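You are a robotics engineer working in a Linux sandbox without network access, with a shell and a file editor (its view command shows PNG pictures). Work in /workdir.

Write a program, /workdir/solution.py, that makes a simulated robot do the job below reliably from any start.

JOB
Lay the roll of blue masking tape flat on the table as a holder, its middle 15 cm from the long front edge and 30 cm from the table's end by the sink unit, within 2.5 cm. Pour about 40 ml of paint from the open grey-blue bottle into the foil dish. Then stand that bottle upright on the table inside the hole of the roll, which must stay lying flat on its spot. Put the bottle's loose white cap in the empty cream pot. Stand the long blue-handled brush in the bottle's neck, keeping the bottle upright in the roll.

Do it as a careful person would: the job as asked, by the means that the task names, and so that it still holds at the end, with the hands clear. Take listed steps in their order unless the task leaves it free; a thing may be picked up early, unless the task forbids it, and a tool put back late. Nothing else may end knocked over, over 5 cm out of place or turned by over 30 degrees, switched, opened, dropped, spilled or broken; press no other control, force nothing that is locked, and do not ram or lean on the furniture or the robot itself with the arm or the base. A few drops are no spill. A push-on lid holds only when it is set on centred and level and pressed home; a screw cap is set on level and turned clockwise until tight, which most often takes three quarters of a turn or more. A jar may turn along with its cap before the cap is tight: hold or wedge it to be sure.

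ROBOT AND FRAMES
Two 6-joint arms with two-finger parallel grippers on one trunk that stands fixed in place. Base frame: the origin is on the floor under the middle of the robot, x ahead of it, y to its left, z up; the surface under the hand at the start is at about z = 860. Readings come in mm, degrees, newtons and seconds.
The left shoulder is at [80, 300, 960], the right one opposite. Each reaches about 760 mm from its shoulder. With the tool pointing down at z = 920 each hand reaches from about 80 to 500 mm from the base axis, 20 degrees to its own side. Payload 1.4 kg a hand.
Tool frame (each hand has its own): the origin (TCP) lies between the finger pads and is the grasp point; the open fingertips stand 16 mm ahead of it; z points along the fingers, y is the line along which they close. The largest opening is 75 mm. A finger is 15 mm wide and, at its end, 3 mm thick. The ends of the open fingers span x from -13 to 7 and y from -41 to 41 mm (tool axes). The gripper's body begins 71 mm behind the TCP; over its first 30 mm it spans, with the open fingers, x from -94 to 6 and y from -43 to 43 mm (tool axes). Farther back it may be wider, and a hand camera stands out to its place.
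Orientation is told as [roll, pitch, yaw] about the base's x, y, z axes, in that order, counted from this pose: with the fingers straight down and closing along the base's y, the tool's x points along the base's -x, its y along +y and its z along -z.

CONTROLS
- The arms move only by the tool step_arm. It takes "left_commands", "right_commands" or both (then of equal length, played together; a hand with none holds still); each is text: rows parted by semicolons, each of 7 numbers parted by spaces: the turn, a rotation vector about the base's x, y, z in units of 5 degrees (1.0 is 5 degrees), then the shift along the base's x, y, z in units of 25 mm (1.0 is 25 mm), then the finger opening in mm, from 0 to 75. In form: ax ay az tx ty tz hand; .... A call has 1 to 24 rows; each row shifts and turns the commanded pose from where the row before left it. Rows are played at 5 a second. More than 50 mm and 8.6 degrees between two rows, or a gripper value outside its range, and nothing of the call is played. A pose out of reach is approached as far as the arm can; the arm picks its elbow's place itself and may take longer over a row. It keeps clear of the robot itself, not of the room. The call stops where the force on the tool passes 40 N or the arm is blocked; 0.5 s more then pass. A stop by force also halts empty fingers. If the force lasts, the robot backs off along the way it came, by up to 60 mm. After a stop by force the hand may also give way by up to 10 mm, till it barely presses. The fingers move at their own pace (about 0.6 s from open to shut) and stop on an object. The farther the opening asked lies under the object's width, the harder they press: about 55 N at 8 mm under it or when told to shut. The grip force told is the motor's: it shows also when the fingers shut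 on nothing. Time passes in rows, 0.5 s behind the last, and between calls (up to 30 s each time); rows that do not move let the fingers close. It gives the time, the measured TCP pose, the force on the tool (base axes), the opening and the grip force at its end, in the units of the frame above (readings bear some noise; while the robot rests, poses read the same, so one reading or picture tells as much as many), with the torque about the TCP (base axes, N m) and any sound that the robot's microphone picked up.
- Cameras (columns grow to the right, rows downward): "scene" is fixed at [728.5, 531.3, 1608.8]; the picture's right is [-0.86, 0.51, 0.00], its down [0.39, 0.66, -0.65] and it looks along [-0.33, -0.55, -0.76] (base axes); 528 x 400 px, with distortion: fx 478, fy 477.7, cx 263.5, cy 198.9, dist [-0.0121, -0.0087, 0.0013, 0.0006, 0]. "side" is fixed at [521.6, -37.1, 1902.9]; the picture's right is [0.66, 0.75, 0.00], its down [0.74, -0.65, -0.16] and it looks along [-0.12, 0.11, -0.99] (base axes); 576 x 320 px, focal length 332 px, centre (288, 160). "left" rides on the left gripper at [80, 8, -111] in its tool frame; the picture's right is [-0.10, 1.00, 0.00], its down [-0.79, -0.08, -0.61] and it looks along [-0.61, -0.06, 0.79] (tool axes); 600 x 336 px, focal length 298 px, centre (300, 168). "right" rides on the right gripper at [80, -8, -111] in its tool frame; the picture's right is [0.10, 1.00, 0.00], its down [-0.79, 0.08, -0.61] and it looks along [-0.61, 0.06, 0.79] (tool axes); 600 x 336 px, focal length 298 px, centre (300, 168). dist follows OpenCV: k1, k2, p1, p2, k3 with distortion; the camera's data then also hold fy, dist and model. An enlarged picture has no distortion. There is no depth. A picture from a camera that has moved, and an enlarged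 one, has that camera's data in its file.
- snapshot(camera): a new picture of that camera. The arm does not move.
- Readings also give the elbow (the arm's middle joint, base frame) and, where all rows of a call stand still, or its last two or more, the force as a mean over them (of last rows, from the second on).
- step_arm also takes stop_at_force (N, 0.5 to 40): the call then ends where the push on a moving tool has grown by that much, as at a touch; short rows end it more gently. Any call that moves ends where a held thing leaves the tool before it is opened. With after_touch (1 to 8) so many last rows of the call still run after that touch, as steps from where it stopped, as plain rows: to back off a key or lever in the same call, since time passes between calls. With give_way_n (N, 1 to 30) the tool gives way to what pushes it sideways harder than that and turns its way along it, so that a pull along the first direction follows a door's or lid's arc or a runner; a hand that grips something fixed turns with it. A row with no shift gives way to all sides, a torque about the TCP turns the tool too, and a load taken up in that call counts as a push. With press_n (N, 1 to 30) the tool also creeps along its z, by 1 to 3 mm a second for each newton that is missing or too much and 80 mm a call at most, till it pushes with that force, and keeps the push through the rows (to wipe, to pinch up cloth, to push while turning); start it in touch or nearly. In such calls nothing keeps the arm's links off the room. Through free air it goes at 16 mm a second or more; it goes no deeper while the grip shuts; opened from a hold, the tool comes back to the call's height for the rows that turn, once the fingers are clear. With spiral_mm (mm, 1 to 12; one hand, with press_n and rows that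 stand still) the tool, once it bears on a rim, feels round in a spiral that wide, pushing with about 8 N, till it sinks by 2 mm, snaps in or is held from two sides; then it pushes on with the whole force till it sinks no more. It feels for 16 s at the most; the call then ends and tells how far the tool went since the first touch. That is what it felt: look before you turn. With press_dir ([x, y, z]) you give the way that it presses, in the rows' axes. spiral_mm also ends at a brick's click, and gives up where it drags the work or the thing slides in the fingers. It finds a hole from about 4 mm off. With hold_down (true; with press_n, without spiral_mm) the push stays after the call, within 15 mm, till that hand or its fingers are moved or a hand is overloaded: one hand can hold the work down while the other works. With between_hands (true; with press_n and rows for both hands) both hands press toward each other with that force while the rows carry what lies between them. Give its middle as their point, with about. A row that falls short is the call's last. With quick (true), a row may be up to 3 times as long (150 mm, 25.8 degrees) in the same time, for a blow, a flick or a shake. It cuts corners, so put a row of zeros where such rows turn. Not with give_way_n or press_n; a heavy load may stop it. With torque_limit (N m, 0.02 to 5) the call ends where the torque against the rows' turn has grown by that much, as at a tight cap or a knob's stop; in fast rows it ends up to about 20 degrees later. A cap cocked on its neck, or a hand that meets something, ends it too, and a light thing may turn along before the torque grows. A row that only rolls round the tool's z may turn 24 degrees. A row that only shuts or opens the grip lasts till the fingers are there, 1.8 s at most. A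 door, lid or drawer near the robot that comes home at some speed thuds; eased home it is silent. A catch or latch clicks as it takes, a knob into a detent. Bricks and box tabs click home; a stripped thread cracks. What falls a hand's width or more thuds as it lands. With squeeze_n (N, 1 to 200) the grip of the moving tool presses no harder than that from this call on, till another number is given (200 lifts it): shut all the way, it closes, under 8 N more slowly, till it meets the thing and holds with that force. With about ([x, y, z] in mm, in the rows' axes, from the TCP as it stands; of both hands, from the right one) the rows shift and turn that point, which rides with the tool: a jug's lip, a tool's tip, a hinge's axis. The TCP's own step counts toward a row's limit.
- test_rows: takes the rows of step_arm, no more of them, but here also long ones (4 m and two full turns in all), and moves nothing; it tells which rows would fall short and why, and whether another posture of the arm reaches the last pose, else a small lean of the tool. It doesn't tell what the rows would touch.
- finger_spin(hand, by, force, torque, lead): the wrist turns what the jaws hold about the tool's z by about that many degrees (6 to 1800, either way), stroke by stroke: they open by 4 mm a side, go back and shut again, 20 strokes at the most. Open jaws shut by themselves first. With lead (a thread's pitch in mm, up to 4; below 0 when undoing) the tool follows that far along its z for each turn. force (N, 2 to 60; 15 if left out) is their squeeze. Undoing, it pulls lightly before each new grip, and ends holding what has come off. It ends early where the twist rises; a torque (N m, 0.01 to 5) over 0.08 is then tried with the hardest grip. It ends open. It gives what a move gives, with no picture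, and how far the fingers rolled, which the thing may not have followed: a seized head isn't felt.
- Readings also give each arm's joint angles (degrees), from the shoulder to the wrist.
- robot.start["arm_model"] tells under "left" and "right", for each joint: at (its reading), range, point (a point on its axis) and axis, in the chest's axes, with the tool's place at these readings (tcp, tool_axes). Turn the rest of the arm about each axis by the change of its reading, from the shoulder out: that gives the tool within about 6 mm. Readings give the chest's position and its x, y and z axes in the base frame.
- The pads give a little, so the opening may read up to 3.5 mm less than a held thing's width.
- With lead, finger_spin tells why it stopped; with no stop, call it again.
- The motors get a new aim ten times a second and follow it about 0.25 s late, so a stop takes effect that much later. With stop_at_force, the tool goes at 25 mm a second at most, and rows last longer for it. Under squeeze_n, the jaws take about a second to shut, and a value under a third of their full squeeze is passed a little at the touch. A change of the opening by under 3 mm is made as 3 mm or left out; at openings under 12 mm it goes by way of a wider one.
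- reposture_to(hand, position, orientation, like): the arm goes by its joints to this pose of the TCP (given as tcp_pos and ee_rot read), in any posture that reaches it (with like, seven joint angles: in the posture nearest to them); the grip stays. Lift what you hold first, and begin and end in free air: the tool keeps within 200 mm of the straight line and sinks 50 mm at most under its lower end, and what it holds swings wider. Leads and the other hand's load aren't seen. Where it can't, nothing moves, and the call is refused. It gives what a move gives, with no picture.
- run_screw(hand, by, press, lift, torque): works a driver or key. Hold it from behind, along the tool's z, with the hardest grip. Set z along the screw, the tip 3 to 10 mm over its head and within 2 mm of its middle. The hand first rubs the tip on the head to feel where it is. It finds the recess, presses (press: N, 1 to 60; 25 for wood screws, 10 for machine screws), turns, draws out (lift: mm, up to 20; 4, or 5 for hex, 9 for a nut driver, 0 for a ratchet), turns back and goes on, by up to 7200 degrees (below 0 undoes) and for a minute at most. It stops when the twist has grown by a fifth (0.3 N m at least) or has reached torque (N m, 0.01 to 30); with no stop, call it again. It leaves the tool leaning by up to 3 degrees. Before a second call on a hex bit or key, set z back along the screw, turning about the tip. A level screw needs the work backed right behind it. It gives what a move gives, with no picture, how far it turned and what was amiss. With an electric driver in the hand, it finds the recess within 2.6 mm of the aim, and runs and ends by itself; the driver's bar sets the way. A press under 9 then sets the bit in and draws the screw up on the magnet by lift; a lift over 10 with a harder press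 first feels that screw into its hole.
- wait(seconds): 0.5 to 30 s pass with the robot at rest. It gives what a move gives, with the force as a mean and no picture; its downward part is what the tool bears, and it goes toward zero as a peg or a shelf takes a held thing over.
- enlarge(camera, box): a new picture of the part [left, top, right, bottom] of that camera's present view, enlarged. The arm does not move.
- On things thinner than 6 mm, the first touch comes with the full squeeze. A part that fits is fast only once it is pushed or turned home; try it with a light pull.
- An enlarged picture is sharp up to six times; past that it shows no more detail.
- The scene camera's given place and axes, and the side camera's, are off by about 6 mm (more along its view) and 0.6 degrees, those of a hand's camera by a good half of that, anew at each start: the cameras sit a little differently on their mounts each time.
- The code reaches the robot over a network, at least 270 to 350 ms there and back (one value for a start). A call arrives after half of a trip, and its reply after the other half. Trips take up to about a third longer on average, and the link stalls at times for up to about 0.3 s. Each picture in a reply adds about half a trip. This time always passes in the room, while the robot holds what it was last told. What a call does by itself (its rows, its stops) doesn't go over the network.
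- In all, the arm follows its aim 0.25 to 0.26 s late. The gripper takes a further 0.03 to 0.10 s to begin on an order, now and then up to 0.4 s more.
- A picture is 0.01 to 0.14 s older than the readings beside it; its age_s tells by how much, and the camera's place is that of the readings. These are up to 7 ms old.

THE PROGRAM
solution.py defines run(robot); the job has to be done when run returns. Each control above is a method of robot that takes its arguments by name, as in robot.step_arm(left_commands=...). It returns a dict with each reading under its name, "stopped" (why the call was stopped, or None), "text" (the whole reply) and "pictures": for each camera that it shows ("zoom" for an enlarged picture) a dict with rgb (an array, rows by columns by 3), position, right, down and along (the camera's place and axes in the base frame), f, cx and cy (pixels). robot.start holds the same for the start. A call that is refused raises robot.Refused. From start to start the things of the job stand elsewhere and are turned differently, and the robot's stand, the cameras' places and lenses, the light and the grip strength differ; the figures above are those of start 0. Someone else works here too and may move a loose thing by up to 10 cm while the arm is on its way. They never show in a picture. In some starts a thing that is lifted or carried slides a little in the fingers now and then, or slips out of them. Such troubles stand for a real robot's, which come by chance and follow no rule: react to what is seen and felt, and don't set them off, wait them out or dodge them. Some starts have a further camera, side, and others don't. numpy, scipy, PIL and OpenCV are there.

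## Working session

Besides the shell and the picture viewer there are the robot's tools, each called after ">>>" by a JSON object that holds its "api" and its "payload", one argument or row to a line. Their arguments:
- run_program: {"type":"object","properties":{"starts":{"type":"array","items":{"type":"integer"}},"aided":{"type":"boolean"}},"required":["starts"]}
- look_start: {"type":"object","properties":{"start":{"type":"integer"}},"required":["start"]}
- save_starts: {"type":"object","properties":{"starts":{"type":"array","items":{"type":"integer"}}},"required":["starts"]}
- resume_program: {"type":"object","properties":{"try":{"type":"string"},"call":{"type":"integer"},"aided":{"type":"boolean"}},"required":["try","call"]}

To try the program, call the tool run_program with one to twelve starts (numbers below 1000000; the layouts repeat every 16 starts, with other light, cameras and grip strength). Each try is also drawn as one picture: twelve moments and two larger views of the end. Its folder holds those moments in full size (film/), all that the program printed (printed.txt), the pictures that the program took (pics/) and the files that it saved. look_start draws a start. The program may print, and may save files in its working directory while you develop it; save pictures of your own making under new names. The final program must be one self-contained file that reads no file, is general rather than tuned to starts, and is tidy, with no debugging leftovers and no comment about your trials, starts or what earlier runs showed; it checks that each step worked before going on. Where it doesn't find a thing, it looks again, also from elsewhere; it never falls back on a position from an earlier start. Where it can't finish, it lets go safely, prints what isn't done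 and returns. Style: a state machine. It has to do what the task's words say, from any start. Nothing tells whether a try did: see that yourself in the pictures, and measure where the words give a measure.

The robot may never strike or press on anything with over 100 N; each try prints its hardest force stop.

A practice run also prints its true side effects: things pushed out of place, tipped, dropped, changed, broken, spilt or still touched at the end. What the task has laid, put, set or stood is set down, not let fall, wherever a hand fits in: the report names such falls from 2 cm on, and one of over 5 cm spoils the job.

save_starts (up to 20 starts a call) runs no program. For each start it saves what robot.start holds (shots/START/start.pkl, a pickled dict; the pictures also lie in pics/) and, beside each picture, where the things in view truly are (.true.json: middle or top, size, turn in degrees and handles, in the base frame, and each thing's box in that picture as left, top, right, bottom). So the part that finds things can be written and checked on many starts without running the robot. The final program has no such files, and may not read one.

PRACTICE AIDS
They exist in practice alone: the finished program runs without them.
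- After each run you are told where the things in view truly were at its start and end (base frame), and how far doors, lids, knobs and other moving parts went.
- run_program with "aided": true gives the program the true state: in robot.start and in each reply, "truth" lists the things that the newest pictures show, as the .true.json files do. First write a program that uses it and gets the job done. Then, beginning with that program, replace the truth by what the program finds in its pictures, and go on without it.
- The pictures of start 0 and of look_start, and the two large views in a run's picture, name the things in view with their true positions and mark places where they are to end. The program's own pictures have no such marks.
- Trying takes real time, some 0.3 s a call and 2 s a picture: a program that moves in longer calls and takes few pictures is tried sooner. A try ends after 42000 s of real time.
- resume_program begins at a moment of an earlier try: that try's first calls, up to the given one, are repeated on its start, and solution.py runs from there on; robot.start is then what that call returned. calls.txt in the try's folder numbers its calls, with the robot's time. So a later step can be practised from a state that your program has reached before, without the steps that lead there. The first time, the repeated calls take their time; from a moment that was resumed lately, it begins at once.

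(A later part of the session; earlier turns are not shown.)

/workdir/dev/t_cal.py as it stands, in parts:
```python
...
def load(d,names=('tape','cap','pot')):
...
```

>>> {"api": "run_program", "payload": {
  "starts": [3,5],
  "aided": true
}}

```text
start 3: the program ran to its end; ended at 808 s after 339 calls; force stops 0; side effects: none; picture: runs/017_start3/film.png
truly, at the start (base frame, mm): masking tape middle [496.0, 246.0, 872.0], turned 104.0 degrees; steel table top [880.0, -300.0, 860.0], turned -180.0 degrees; paint bottle middle [483.0, -60.0, 933.0], turned -177.0 degrees; foil dish middle [537.0, -220.0, 872.0], turned 9.0 degrees; paint bottle cap middle [500.0, 0.0, 868.0], turned -180.0 degrees; mixing pot middle [651.0, -57.0, 890.0], turned 75.0 degrees; art brush middle [583.0, -337.0, 865.0], turned 173.0 degrees; paint blue top [483.0, -60.0, 864.0], turned -177.0 degrees; glue stick middle [740.0, -320.0, 904.0], turned -90.0 degrees; glue stick cap middle [740.0, -320.0, 943.0], turned -90.0 degrees; flower painting middle [755.0, 320.0, 860.0], turned -169.0 degrees; rubber stamp middle [740.0, -420.0, 899.0], turned -102.0 degrees; blunt pencil middle [758.0, -222.0, 864.0], turned -91.0 degrees; blunt pencil middle [771.0, -258.0, 864.0], turned -82.0 degrees; sun painting middle [770.0, 205.0, 860.0], turned 172.0 degrees; blunt pencil middle [778.0, -191.0, 864.0], turned -97.0 degrees
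truly, at the end (base frame, mm): masking tape middle [571.0, 99.0, 872.0], turned 83.0 degrees; steel table top [880.0, -300.0, 860.0], turned -180.0 degrees; paint bottle middle [571.0, 102.0, 933.0], turned 171.0 degrees; foil dish middle [537.0, -220.0, 872.0], turned 9.0 degrees; paint bottle cap middle [659.0, -54.0, 872.0], turned -172.0 degrees; mixing pot middle [651.0, -57.0, 890.0], turned 75.0 degrees; art brush middle [571.0, 104.0, 976.0], turned -124.0 degrees; paint blue top [571.0, 102.0, 864.0], turned 171.0 degrees
truly, parts that move: ink pad lid turns from 0 (shut) to 115 (open) degrees: -0 at the start, -0 to -0 on the way, -0 at the end; turntable plate turns from 0 (shut) to 360 (open) degrees: 0 at the start, 0 to 0 on the way, 0 at the end
Setback while trying to pour the paint into the dish: stopped in row 5 (right hand): the held thing left the tool; the commanded pose is now the measured one
Setback while trying to stand the brush in the bottle: stopped in row 12 (right hand): the held thing left the tool; the commanded pose is now the measured one
The job is done.

start 5: the program ran to its end; ended at 621 s after 271 calls; force stops 0; side effects: none; picture: runs/017_start5/film.png
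truly, at the start (base frame, mm): masking tape middle [566.0, 180.0, 872.0], turned 101.0 degrees; steel table top [880.0, -300.0, 860.0], turned -180.0 degrees; paint bottle middle [519.0, -68.0, 933.0], turned -123.0 degrees; foil dish middle [487.0, -190.0, 872.0], turned -103.0 degrees; paint bottle cap middle [500.0, 0.0, 868.0], turned -180.0 degrees; mixing pot middle [615.0, -56.0, 890.0], turned 42.0 degrees; art brush middle [512.0, -399.0, 865.0], turned 112.0 degrees; paint blue top [519.0, -68.0, 864.0], turned -123.0 degrees; glue stick middle [740.0, -320.0, 904.0], turned -90.0 degrees; glue stick cap middle [740.0, -320.0, 943.0], turned -90.0 degrees; flower painting middle [755.0, 320.0, 860.0], turned -169.0 degrees; rubber stamp middle [740.0, -420.0, 899.0], turned -102.0 degrees; blunt pencil middle [758.0, -222.0, 864.0], turned -91.0 degrees; blunt pencil middle [771.0, -258.0, 864.0], turned -82.0 degrees; sun painting middle [770.0, 205.0, 860.0], turned 172.0 degrees; blunt pencil middle [778.0, -191.0, 864.0], turned -97.0 degrees
truly, at the end (base frame, mm): masking tape middle [573.0, 101.0, 872.0], turned 84.0 degrees; steel table top [880.0, -300.0, 860.0], turned -180.0 degrees; paint bottle middle [576.0, 99.0, 933.0], turned -122.0 degrees; foil dish middle [487.0, -190.0, 872.0], turned -103.0 degrees; paint bottle cap middle [623.0, -52.0, 872.0], turned 175.0 degrees; mixing pot middle [615.0, -56.0, 890.0], turned 42.0 degrees; art brush middle [576.0, 100.0, 976.0], turned -123.0 degrees; paint blue top [576.0, 99.0, 864.0], turned -122.0 degrees
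truly, parts that move: turntable plate turns from 0 (shut) to 360 (open) degrees: 0 at the start, 0 to 0 on the way, 0 at the end; ink pad lid turns from 0 (shut) to 115 (open) degrees: -0 at the start, -0 to -0 on the way, -0 at the end
Setback while trying to pour the paint into the dish: the dish is not in plain view
The job is done.
```

```bash
cd /workdir
grep -v "fit p" runs/017_start3/out.txt | cut -c1-170 | grep -v "settle\|travel" | head -120
```

```text
   [24 t=61] survey cpu=12.2 {'tape': [499.0, 243.0, 875.0], 'bottle': [484.0, -61.0, 935.0], 'dish': [537.0, -220.0, 874.0], 'cap': [502.0, -1.0, 871.0], 'pot': [653.0, 
   [24 t=61] find_corner cpu=0.5 [421. 393. 863.]
   [24 t=61] survey cpu=12.9 =======================
   [26 t=61] best_grip cpu=0.1 ('tape', -5.5, ('left', 'at [  0. -46.  19.] tilt 35 az 0'))
   [33 t=90] creep cpu=0.0 [ 0.6 -0.2  0.8]
   [34 t=92] grip cpu=0.0 (18.2, 'at [491. 198. 881.] tilt 35 az -14')
   [39 t=104] sits_well cpu=0.0 (True, array([ 0. , -0.5, -0. ,  0.3,  1.7, -0.3]))
   [39 t=104] plan_for cpu=0.0 (-0.2, 'at [511.  78. 941.] tilt 35 az -30')
   [49 t=128] creep cpu=0.0 [ 0.9 -0.5  5.5]
   [51 t=132] grip cpu=0.0 (42.3, 'at [549.  57. 879.] tilt 35 az -30')
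   [53 t=136] lay_tape cpu=1.2 =======================
   [56 t=140] best_grip cpu=0.4 ('bottle', -1.0, ('right', 'at [ 0.  0. 80.] tilt 70 az 0'))
   [63 t=158] creep cpu=0.0 [ 0.5 -0.4  0.1]
   [64 t=160] grip cpu=0.0 (50.8, 'at [488. -60. 940.] tilt 70 az 27')
   [70 t=178] sits_well cpu=0.1 (True, array([ 0. , -0.5, -0. , -2.2,  1.3,  1.9]))
   [72 t=187] plan_for cpu=0.0 (-16.5, 'at [ 549. -270.  960.] tilt 83 az -14')
   STOPPED call 73 stopped in row 5 (right hand): the held thing left the tool; the commanded pose is now the measured one
Setback while trying to pour the paint into the dish: stopped in row 5 (right hand): the held thing left the tool; the commanded pose is now the measured one
   [74 t=191] grip cpu=0.0 (0.0, 'at [ 498.  -64. 1030.] tilt 75 az 27')
   [76 t=194] grip cpu=0.0 (74.5, 'at [ 498.  -65. 1030.] tilt 75 az 27')
   [77 t=197] recover cpu=0.0 
   [80 t=202] best_grip cpu=0.5 ('bottle', -27.1, ('right', 'at [  0.   0. 100.] tilt 78 az 0'))
   [90 t=229] creep cpu=0.0 [-0.9 -0.6  0.8]
   [91 t=232] grip cpu=0.0 (50.0, 'at [485. -60. 962.] tilt 79 az 28')
   [97 t=249] sits_well cpu=0.1 (True, array([-0.2, -1.4,  0.9, -3.4, -0.3, -0.7]))
   [99 t=258] plan_for cpu=0.0 (1.4, 'at [ 548. -247.  955.] tilt 79 az 5')
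      paint t=278.1 angle=0.9 ml=0.0 share=0.92
      paint t=286.9 angle=44.9 ml=0.0 share=0.94
      paint t=288.8 angle=49.7 ml=0.0 share=0.94
      paint t=290.6 angle=53.9 ml=0.0 share=0.94
      paint t=292.5 angle=57.5 ml=0.0 share=0.94
      paint t=294.4 angle=60.3 ml=0.0 share=0.94
      paint t=296.3 angle=62.5 ml=0.0 share=0.94
      paint t=298.2 angle=64.3 ml=0.0 share=0.94
      paint t=300.2 angle=65.9 ml=0.0 share=0.94
      paint t=302.1 angle=67.5 ml=0.0 share=0.94
      paint t=304.0 angle=68.9 ml=0.0 share=0.94
      paint t=305.9 angle=70.4 ml=0.0 share=0.94
      paint t=307.8 angle=72.0 ml=0.0 share=0.94
      paint t=309.6 angle=73.7 ml=0.0 share=0.94
      paint t=311.5 angle=75.0 ml=0.0 share=0.94
      paint t=313.5 angle=76.3 ml=0.0 share=0.94
      paint t=315.4 angle=77.9 ml=0.0 share=0.94
      paint t=317.3 angle=79.5 ml=0.0 share=0.94
      paint t=319.2 angle=80.8 ml=0.0 share=0.94
      paint t=321.1 angle=82.6 ml=1.9 share=0.94
      paint t=323.1 angle=83.4 ml=8.5 share=0.94
      paint t=324.9 angle=82.1 ml=13.6 share=0.94
      paint t=326.9 angle=82.0 ml=15.2 share=0.94
      paint t=328.7 angle=82.6 ml=16.4 share=0.94
      paint t=330.7 angle=83.3 ml=19.0 share=0.94
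      paint t=332.5 angle=83.6 ml=22.3 share=0.94
      paint t=334.4 angle=83.9 ml=25.9 share=0.94
      paint t=336.3 angle=83.9 ml=26.9 share=0.94
      paint t=338.3 angle=84.7 ml=30.9 share=0.94
      paint t=340.2 angle=84.7 ml=35.0 share=0.94
      paint t=346.2 angle=59.9 ml=37.4 share=0.94
   [172 t=358] pour cpu=4.3 =======================
   [174 t=362] sits_well cpu=0.1 (True, array([-0.1, -1.5,  0.3, -3. ,  1.1, -1.9]))
   [176 t=372] plan_for cpu=0.0 (-0.8, 'at [505.  69. 976.] tilt 80 az 23')
   [190 t=411] creep cpu=0.0 [0.5 0.3 2.7]
   [192 t=416] grip cpu=0.0 (74.9, 'at [575. 101. 961.] tilt 79 az 23')
   [194 t=419] stand_bottle cpu=0.6 =======================
   [199 t=433] best_grip cpu=2.2 ('cap', -13.8, ('right', 'at [-6.  0. 21.] tilt 30 az 0'))
   [209 t=462] creep cpu=0.0 [2.3 0.9 3. ]
   [210 t=465] grip cpu=0.0 (30.1, 'at [503.  -2. 882.] tilt 31 az 30')
   [214 t=472] sits_well cpu=0.0 (True, array([-0.2, -1.2,  0.1, -5.3, -0.4, -0.6]))
   [214 t=472] plan_for cpu=0.5 (-6.7, 'at [653. -59. 918.] tilt 60 az 15')
   [224 t=499] creep cpu=0.0 [-0.4  1.5  0.5]
   [225 t=501] grip cpu=0.0 (35.0, 'at [654. -57. 918.] tilt 60 az 15')
   [227 t=506] stow_cap cpu=4.8 =======================
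   [232 t=515] find cpu=0.2 brush
   [233 t=519] best_grip cpu=0.0 ('brush', -inf, None)
   [233 t=519] handy_places cpu=0.3 (80, -4.5)
   [233 t=519] best_grip cpu=0.1 ('brush', -16.0, ('right', 'at [-11.  -0. 116.] tilt 60 az 0'))
   [243 t=544] creep cpu=0.0 [1.  0.1 2.4]
   [244 t=547] grip cpu=0.0 (7.0, 'at [ 582. -336.  875.] tilt 29 az -6')
   [249 t=558] sits_well cpu=0.1 (True, array([-0.2, -0.7, -0.3, -1.7,  0.1,  2.2]))
   [249 t=558] plan_for cpu=0.0 (-11.4, 'at [ 487. -362.  937.] tilt 31 az -75')
   [259 t=585] creep cpu=0.0 [ 0.4 -0.2  3.2]
   [261 t=588] grip cpu=0.0 (31.8, 'at [ 503. -397.  874.] tilt 30 az -72')
   [264 t=597] make_handy cpu=1.0 True
   [264 t=597] best_grip cpu=0.2 ('brush', -6.8, ('right', 'at [-12.  -0.  61.] tilt 70 az 0'))
   [271 t=614] creep cpu=0.0 [-1.1 -0.4  3.4]
   [272 t=617] grip cpu=0.0 (4.9, 'at [ 510. -452.  874.] tilt 20 az -76')
   STOPPED call 276 stopped in row 12 (right hand): the held thing left the tool; the commanded pose is now the measured one
Setback while trying to stand the brush in the bottle: stopped in row 12 (right hand): the held thing left the tool; the commanded pose is now the measured one
   [277 t=629] grip cpu=0.0 (0.0, 'at [ 513. -451.  906.] tilt 20 az -75')
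   [279 t=633] grip cpu=0.0 (31.8, 'at [ 513. -451.  906.] tilt 20 az -75')
   [280 t=635] recover cpu=0.0 
   [283 t=640] best_grip cpu=0.2 ('brush', -6.9, ('right', 'at [-12.  -0.  61.] tilt 70 az 0'))
   [291 t=661] creep cpu=0.0 [ 0.3 -0.1  3.2]
   [292 t=665] grip cpu=0.0 (4.9, 'at [ 512. -454.  874.] tilt 19 az -77')
   [296 t=672] sits_well cpu=0.1 (True, array([-0.3,  0.5, -0.8, -4.2,  0.1, -2.5]))
   [296 t=672] plan_for cpu=0.0 (-1.5, 'at [ 525.   62. 1017.] tilt 106 az 38')
   [324 t=756] grip cpu=0.0 (50.0, 'at [ 564.   95. 1035.] tilt 105 az 38')
   [325 t=758] stand_brush cpu=1.7 =======================
   [331 t=780] find cpu=0.2 tape
   [334 t=788] find cpu=0.2 bottle
   [337 t=800] find cpu=0.2 brush
   [339 t=808] inspect cpu=0.7 =======================
The job is done.
```

View /workdir/runs/017_start3/film.png

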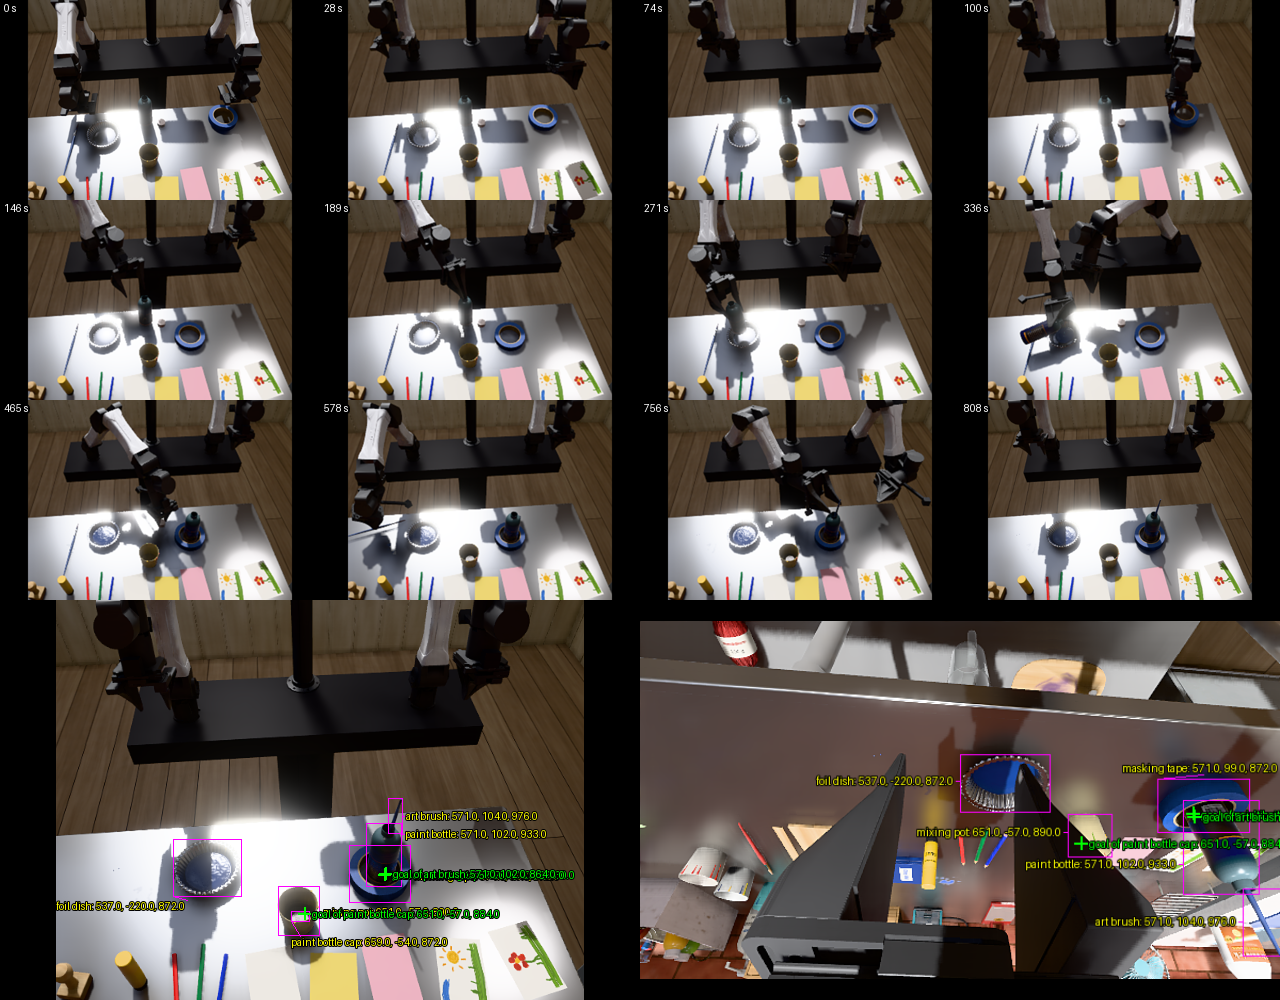

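View /workdir/runs/017_start3/paint.jpg

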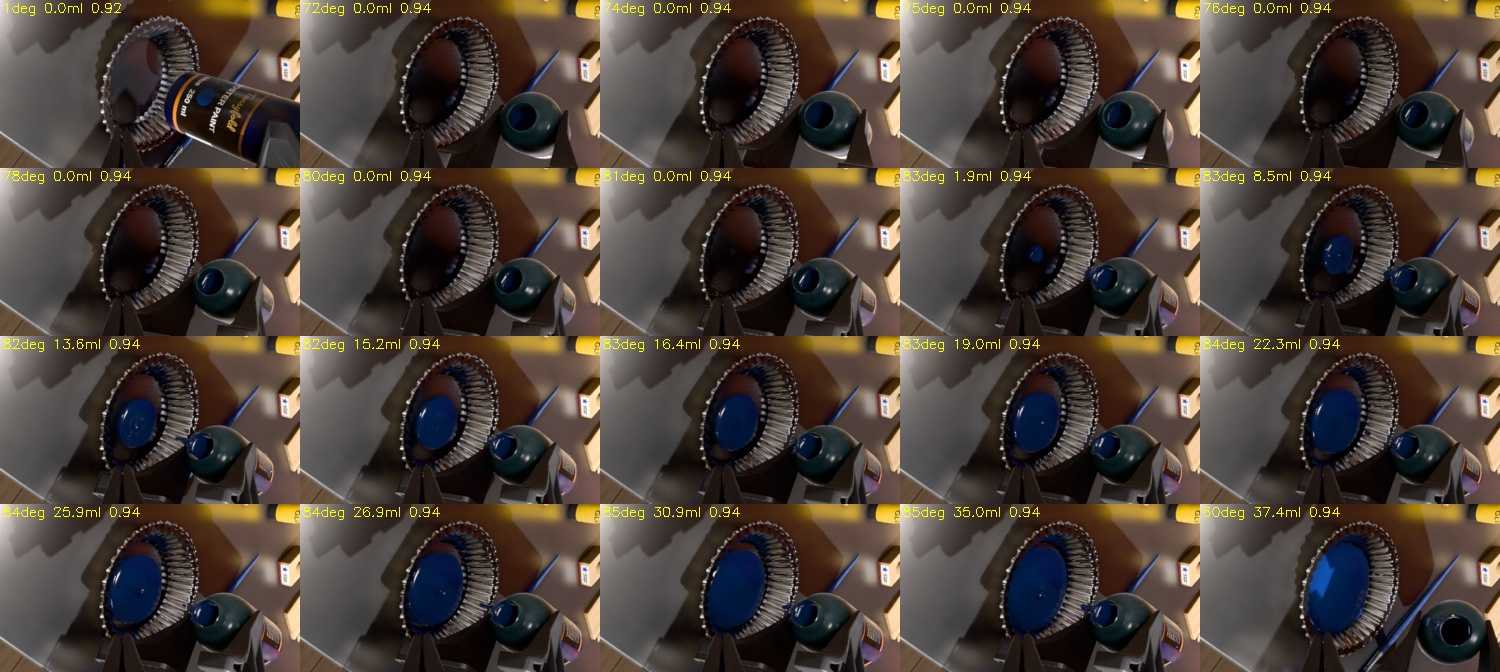

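```bash
cd /workdir; ls -l --time-style=full-iso runs/017_start3 runs/017_start5 | cut -c24-100; ls -l --time-style=full-iso runs/017_start3/pics | sed -n '2p;$p' | cut -c24-100;  ls -l --time-style=full-iso runs/017_start5/pics | sed -n '2p;$p' | cut -c24-100; ls runs/017_start3/pics | wc -l
sed -n '/\[64 t=160\]/,/\[97 t=249\]/p' runs/017_start3/out.txt | cut -c1-190 | grep -v "corner\|fingers\| cap \| pot \| dish \| brush \| tape "
```

```text
t     6930 1970-01-01 00:00:00.000000000 +0000 calls.txt
t   505972 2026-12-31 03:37:03.616303269 +0000 crops0.jpg
t   603994 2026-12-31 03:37:03.621281238 +0000 crops1.jpg
t   542030 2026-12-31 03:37:03.628303270 +0000 crops2.jpg
t   480115 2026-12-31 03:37:03.633782927 +0000 crops3.jpg
t   278745 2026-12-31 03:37:03.639453101 +0000 crops4.jpg
t     4096 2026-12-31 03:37:32.904304505 +0000 film
t  1384817 1970-01-01 00:00:00.000000000 +0000 film.png
t 30043845 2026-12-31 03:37:03.596303269 +0000 log.pkl
t    37962 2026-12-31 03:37:02.886257552 +0000 out.txt
t   369872 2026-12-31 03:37:03.608303269 +0000 paint.jpg
t  8348492 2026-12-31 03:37:03.611662711 +0000 paint.pkl
t    12288 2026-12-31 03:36:56.620295090 +0000 pics
t      336 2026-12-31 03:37:03.640303270 +0000 printed.txt
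t   106178 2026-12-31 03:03:07.181786004 +0000 solution.py



t     5499 1970-01-01 00:00:00.000000000 +0000 calls.txt
t   539201 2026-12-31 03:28:20.016537897 +0000 crops0.jpg
t   655612 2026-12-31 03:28:20.021158970 +0000 crops1.jpg
t   576927 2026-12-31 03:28:20.025975333 +0000 crops2.jpg
t   565274 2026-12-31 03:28:20.030577737 +0000 crops3.jpg
t    26135 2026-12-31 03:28:20.034717230 +0000 crops4.jpg
t     4096 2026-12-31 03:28:47.064282326 +0000 film
t  1484066 1970-01-01 00:00:00.000000000 +0000 film.png
t 27037635 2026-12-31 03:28:20.000281184 +0000 log.pkl
t    32764 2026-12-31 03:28:19.502968529 +0000 out.txt
t   352353 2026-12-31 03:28:20.010718392 +0000 paint.jpg
t  8497676 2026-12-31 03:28:20.013485834 +0000 paint.pkl
t     4096 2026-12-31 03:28:11.740448017 +0000 pics
t      102 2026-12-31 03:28:20.034717230 +0000 printed.txt
t   106178 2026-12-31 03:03:05.909150523 +0000 solution.py
t    197 1970-01-01 00:00:00.000000000 +0000 000_left.json
t 284714 1970-01-01 00:00:00.000000000 +0000 387_left.png
t    196 1970-01-01 00:00:00.000000000 +0000 000_left.json
t 286064 1970-01-01 00:00:00.000000000 +0000 314_left.png
192
   [64 t=160] grip cpu=0.0 (50.8, 'at [488. -60. 940.] tilt 70 az 27')
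   [67 t=169] settle cpu=0.0 2.1
   [69 t=178] travel cpu=0.0 ('left', 'at [ 463.   84. 1046.] tilt 50 az -70', [-20.0, 8.0, 95.0, 41.0, 126.0, 100.0])
      fit p20 l bottle  ok  q=0.62 c=0.63 o=0.62 sh=0.78 m=3.4 d=302 [484.8 -61.7 959. ] ('err', array([ 2.8, -1.7, -1. ]))
   [70 t=178] sits_well cpu=0.1 (True, array([ 0. , -0.5, -0. , -2.2,  1.3,  1.9]))
   [72 t=187] travel cpu=0.0 ('left', 'at [ 300.  300. 1070.] tilt 15 az 0', [1.0, -7.0, 89.0, 84.0, 91.0, 2.0])
   [72 t=187] plan_for cpu=0.0 (-16.5, 'at [ 549. -270.  960.] tilt 83 az -14')
   STOPPED call 73 stopped in row 5 (right hand): the held thing left the tool; the commanded pose is now the measured one
Setback while trying to pour the paint into the dish: stopped in row 5 (right hand): the held thing left the tool; the commanded pose is now the measured one
   [74 t=191] grip cpu=0.0 (0.0, 'at [ 498.  -64. 1030.] tilt 75 az 27')
   [76 t=194] grip cpu=0.0 (74.5, 'at [ 498.  -65. 1030.] tilt 75 az 27')
   [77 t=197] recover cpu=0.0 
   [78 t=202] travel cpu=0.0 ('right', 'at [ 300. -300. 1070.] tilt 15 az 0', [0.0, -7.0, 89.0, 83.0, 91.0, -1.0])
      fit p21 l bottle  ok  q=0.73 c=0.83 o=0.65 sh=0.88 m=0.8 d=533 [482.7 -59.2 931.9] ('err', array([ 0.7, -0.2, -1.1]))
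      fit p22 r bottle  ok  q=0.66 c=0.72 o=0.61 sh=1.00 m=1.3 d=435 [484.2 -60.2 931.9] ('err', array([ 2.2, -1.2, -1.1]))
   [80 t=202] best_grip cpu=0.5 ('bottle', -27.1, ('right', 'at [  0.   0. 100.] tilt 78 az 0'))
   [81 t=208] travel cpu=0.0 ('right', 'at [411. -99. 977.] tilt 78 az 28', [31.0, -9.0, 150.0, -38.0, 93.0, -0.0])
      fit p23 r bottle  ok  q=0.72 c=0.87 o=0.65 sh=0.62 m=0.6 d=204 [484.5 -60.1 931.8] ('err', array([ 2.5, -1.1, -1.2]))
   [87 t=224] settle cpu=0.0 1.1
      fit p24 r bottle  ok  q=0.57 c=0.55 o=0.65 sh=0.61 m=3.9 d=149 [484.6 -60.  931.7] ('err', array([ 2.6, -1. , -1.3]))
   [90 t=229] creep cpu=0.0 [-0.9 -0.6  0.8]
   [91 t=232] grip cpu=0.0 (50.0, 'at [485. -60. 962.] tilt 79 az 28')
   [94 t=240] settle cpu=0.0 1.8
   [96 t=249] travel cpu=0.0 ('left', 'at [ 461.   84. 1045.] tilt 50 az -70', [-20.0, 7.0, 96.0, 41.0, 125.0, 100.0])
      fit p25 l bottle  ok  q=0.71 c=0.78 o=0.66 sh=0.96 m=3.7 d=302 [482.4 -60.4 957.5] ('err', array([ 2.4, -0.4, -1.5]))
   [97 t=249] sits_well cpu=0.1 (True, array([-0.2, -1.4,  0.9, -3.4, -0.3, -0.7]))
```

```bash
cd /workdir; cat > dev/calls.py <<'E'
import pickle,sys,glob,numpy as np
L=pickle.load(open(glob.glob(f'/workdir/runs/{sys.argv[1]}*')[0]+'/log.pkl','rb'))['log']
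for i in range(int(sys.argv[2]),int(sys.argv[3])+1):
    n,k,r=L[i-1]; s='right' if 'right_commands' in k or k.get('camera')=='right' else 'left'
    tr={t['name']:t for t in r.get('truth',[]) or []}; t=tr.get(sys.argv[4]) if len(sys.argv)>4 else None
    print(i,n,s,r.get('t'),len(k.get(s+'_commands','').split(';')),r.get(s+'_tcp_pos'),r.get(s+'_ee_rot'),r.get(s+'_ft_force'),r.get(s+'_finger_gap'),r.get(s+'_grip_force'),(t['centre'],t.get('tilt')) if t else '',[l for l in r['text'].split('\n') if 'ound' in l or 'thud' in l])
E
python dev/calls.py 017_start3 63 80 'paint bottle'; python dev/calls.py 017_start3 271 280 'art brush'; grep -n "not in plain" -B12 -A6 runs/017_start5/out.txt | cut -c1-150
```

```text
63 step_arm right 157.6 6 [486.7, -61.0, 938.4] [-3.9, -69.6, 30.5] [-3.0, -1.9, -0.2] 74.9 0.1 ([483.0, -60.0, 933.0], 0) []
64 step_arm right 160.1 4 [488.2, -60.5, 939.3] [-3.2, -69.7, 29.9] [-3.7, -1.8, 0.2] 50.8 28.3 ([483.0, -60.0, 933.0], 0) []
65 step_arm right 163.2 11 [488.9, -59.8, 941.1] [-3.2, -70.2, 29.9] [-3.0, -1.2, -2.0] 50.8 27.9 ([484.0, -60.0, 934.0], 0) []
66 step_arm right 165.6 7 [487.1, -60.2, 967.0] [-3.2, -69.5, 29.9] [0.0, 0.0, -4.8] 50.8 27.7 ([483.0, -61.0, 959.0], 0) []
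67 step_arm right 168.8 12 [486.8, -59.6, 966.8] [-3.7, -69.7, 30.6] [-0.2, 0.7, -3.0] 50.8 28.2 ([482.0, -60.0, 960.0], 0) []
68 step_arm left 173.2 17 [398.9, 220.8, 1038.8] [9.5, -29.2, -67.6] [-0.8, 1.0, 0.2] 1.0 0.0 ([482.0, -60.0, 960.0], 0) []
69 step_arm left 177.5 17 [462.3, 87.4, 1039.9] [45.2, -22.0, -140.8] [-0.5, 0.8, 0.8] 1.0 0.0 ([482.0, -60.0, 960.0], 0) []
70 enlarge left None 1 None None None None None ([482.0, -60.0, 960.0], 0) []
71 step_arm left 182.3 17 [398.6, 219.5, 1042.2] [9.5, -29.4, -68.0] [0.5, -0.4, -2.8] 1.0 0.1 ([482.0, -60.0, 960.0], 0) []
72 step_arm left 186.7 17 [296.2, 300.1, 1070.8] [-0.8, -13.5, -1.4] [-0.4, -0.3, -1.7] 1.0 0.1 ([482.0, -60.0, 960.0], 0) []
73 step_arm right 189.2 18 [498.5, -64.6, 1029.9] [-4.5, -74.1, 31.1] [3.0, 2.2, 0.5] 10.1 0.2 ([482.0, -59.0, 933.0], 0) []
74 step_arm right 190.9 4 [498.6, -64.7, 1029.8] [-4.4, -74.1, 31.0] [0.6, 0.7, 0.0] 0.0 23.4 ([482.0, -59.0, 933.0], 0) []
75 step_arm right 192.4 3 [498.6, -64.8, 1029.8] [-4.4, -74.1, 31.0] [0.0, 0.1, 0.8] 0.0 23.5 ([482.0, -59.0, 933.0], 0) []
76 step_arm right 194.5 4 [498.6, -64.8, 1029.7] [-4.4, -74.1, 31.0] [-0.2, -0.5, 0.2] 74.5 0.1 ([482.0, -59.0, 933.0], 0) []
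77 step_arm right 197.1 9 [446.2, -91.1, 1043.9] [-4.2, -74.1, 30.9] [2.7, 1.4, 0.7] 74.5 0.1 ([482.0, -59.0, 933.0], 0) []
78 step_arm right 201.6 17 [300.1, -301.8, 1069.6] [-0.9, -14.3, 1.5] [0.8, -1.1, 0.4] 74.5 0.0 ([482.0, -59.0, 933.0], 0) []
79 snapshot left None 1 None None None None None ([482.0, -59.0, 933.0], 0) []
80 snapshot right None 1 None None None None None ([482.0, -59.0, 933.0], 0) []
271 step_arm right 613.6 6 [507.5, -450.2, 876.4] [-1.6, -19.9, -73.5] [-4.7, 1.6, 2.0] 32.2 0.2 ([497.0, -402.0, 865.0], 0) []
272 step_arm right 616.7 4 [506.4, -451.0, 876.1] [-1.7, -19.7, -72.9] [1.0, 0.5, 4.4] 4.9 22.0 ([495.0, -403.0, 865.0], 0) []
273 step_arm right 618.1 3 [506.4, -451.0, 876.1] [-1.7, -19.7, -72.9] [0.8, 1.0, 4.2] 4.9 22.1 ([495.0, -403.0, 865.0], 0) []
274 step_arm right 620.6 8 [509.2, -451.6, 907.6] [-1.3, -19.8, -73.2] [-2.8, 1.1, -2.2] 4.9 21.8 ([498.0, -403.0, 895.0], 1) []
275 step_arm right 623.9 12 [508.9, -449.1, 903.0] [-1.5, -19.6, -73.5] [-3.6, 1.3, -1.5] 4.9 21.9 ([497.0, -401.0, 891.0], 0) []
276 step_arm right 627.6 12 [509.2, -449.7, 907.9] [-1.2, -19.8, -73.2] [1.2, -0.8, -0.1] 0.0 39.4 ([500.0, -405.0, 865.0], 18) []
277 step_arm right 629.3 4 [509.2, -449.7, 907.9] [-1.2, -19.8, -73.2] [0.2, 0.0, 0.7] 0.0 38.8 ([500.0, -405.0, 865.0], 18) []
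278 step_arm right 630.7 3 [509.2, -449.7, 907.8] [-1.2, -19.8, -73.2] [1.4, -0.9, 0.5] 0.0 39.0 ([500.0, -405.0, 865.0], 18) []
279 step_arm right 632.6 4 [509.1, -450.0, 907.8] [-1.2, -19.8, -73.2] [-0.6, -0.2, -0.9] 31.8 0.0 ([500.0, -405.0, 865.0], 18) []
280 step_arm right 635.3 9 [503.1, -428.1, 959.6] [-1.6, -19.3, -73.2] [0.7, -0.7, -2.1] 31.8 0.1 ([500.0, -405.0, 865.0], 18) []
93-   [73 t=185] travel cpu=0.0 ('left', 'at [ 300.  300. 1070.] tilt 15 az 0', [-0.0, -7.0, 88.0, 79.0, 93.0, 3.0])
94-   [73 t=185] plan_for cpu=0.0 (-18.7, 'at [ 477. -137.  966.] tilt 82 az 28')
95-   [74 t=190] travel cpu=0.0 ('right', 'at [ 480. -169.  995.] tilt 71 az -9', [27.0, 0.0, 128.0, -17.0, 123.0, 12.0])
96-   [75 t=193] settle cpu=0.0 1.1
97-   [77 t=202] travel cpu=0.0 ('left', 'at [ 437.  -32. 1070.] tilt 50 az -64', [-40.0, 13.0, 83.0, 31.0, 111.0, 78.0])
98-      fit p21 l bottle  ok  q=0.46 c=0.39 o=0.54 sh=0.72 m=2.9 d=298 [ 475.4 -173.   983.8] ('err', array([-12.6,   2. ,   1.8]))
99-   [79 t=206] travel cpu=0.0 ('left', 'at [367. -24. 961.] tilt 50 az -49', [-50.0, 6.0, 115.0, 5.0, 93.0, 33.0])
100-      fit p22 l dish    ok  q=0.63 c=0.94 o=0.42 sh=0.97 m=5.4 d=344 [ 476.9 -183.5  873.8] ('err', array([-10.1,   6.5,   1.8]))
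101-      fit p22 l bottle  ok  q=0.45 c=0.39 o=0.53 sh=0.81 m=4.3 d=317 [ 477.1 -171.2  984.6] ('err', array([-10.9,   3.8,   2.6]))
102-      fit p22 l pot     BAD q=0.00 c=-0.03 o=0.62 sh=0.40 m=0.4 d=331 [601.8 -46.6 891.9] ('err', array([-13.2,   9.4,   1.9]))
103-      fit p23 l dish    ok  q=0.65 c=0.89 o=0.48 sh=0.93 m=2.6 d=344 [ 476.5 -183.6  873.9] ('err', array([-10.5,   6.4,   1.9]))
104-      paint t=206.2 angle=1.2 ml=0.0 share=0.44
105:Setback while trying to pour the paint into the dish: the dish is not in plain view
106-   [82 t=209] grip cpu=0.0 (50.0, 'at [ 480. -168.  996.] tilt 71 az -9')
107-   [82 t=209] recover cpu=0.0 
108-   [83 t=214] travel cpu=0.0 ('left', 'at [416. -59. 971.] tilt 50 az -79', [-33.0, 29.0, 83.0, 24.0, 126.0, -23.0])
109-      fit p24 l dish    ok  q=0.64 c=0.91 o=0.45 sh=0.82 m=2.0 d=301 [ 476.4 -183.5  874. ] ('err', array([-10.6,   6.5,   2. ]))
110-      fit p24 l bottle  ok  q=0.43 c=0.40 o=0.50 sh=0.63 m=0.5 d=260 [ 478.3 -170.4  985.4] ('err', array([-9.7,  4.6,  3.4]))
111-      fit p24 l cap     ok  q=0.71 c=0.70 o=0.72 sh=0.82 m=1.9 d=212 [485.9   7.6 870.5] ('err', array([-14.1,   7.6,   2.5]))
```

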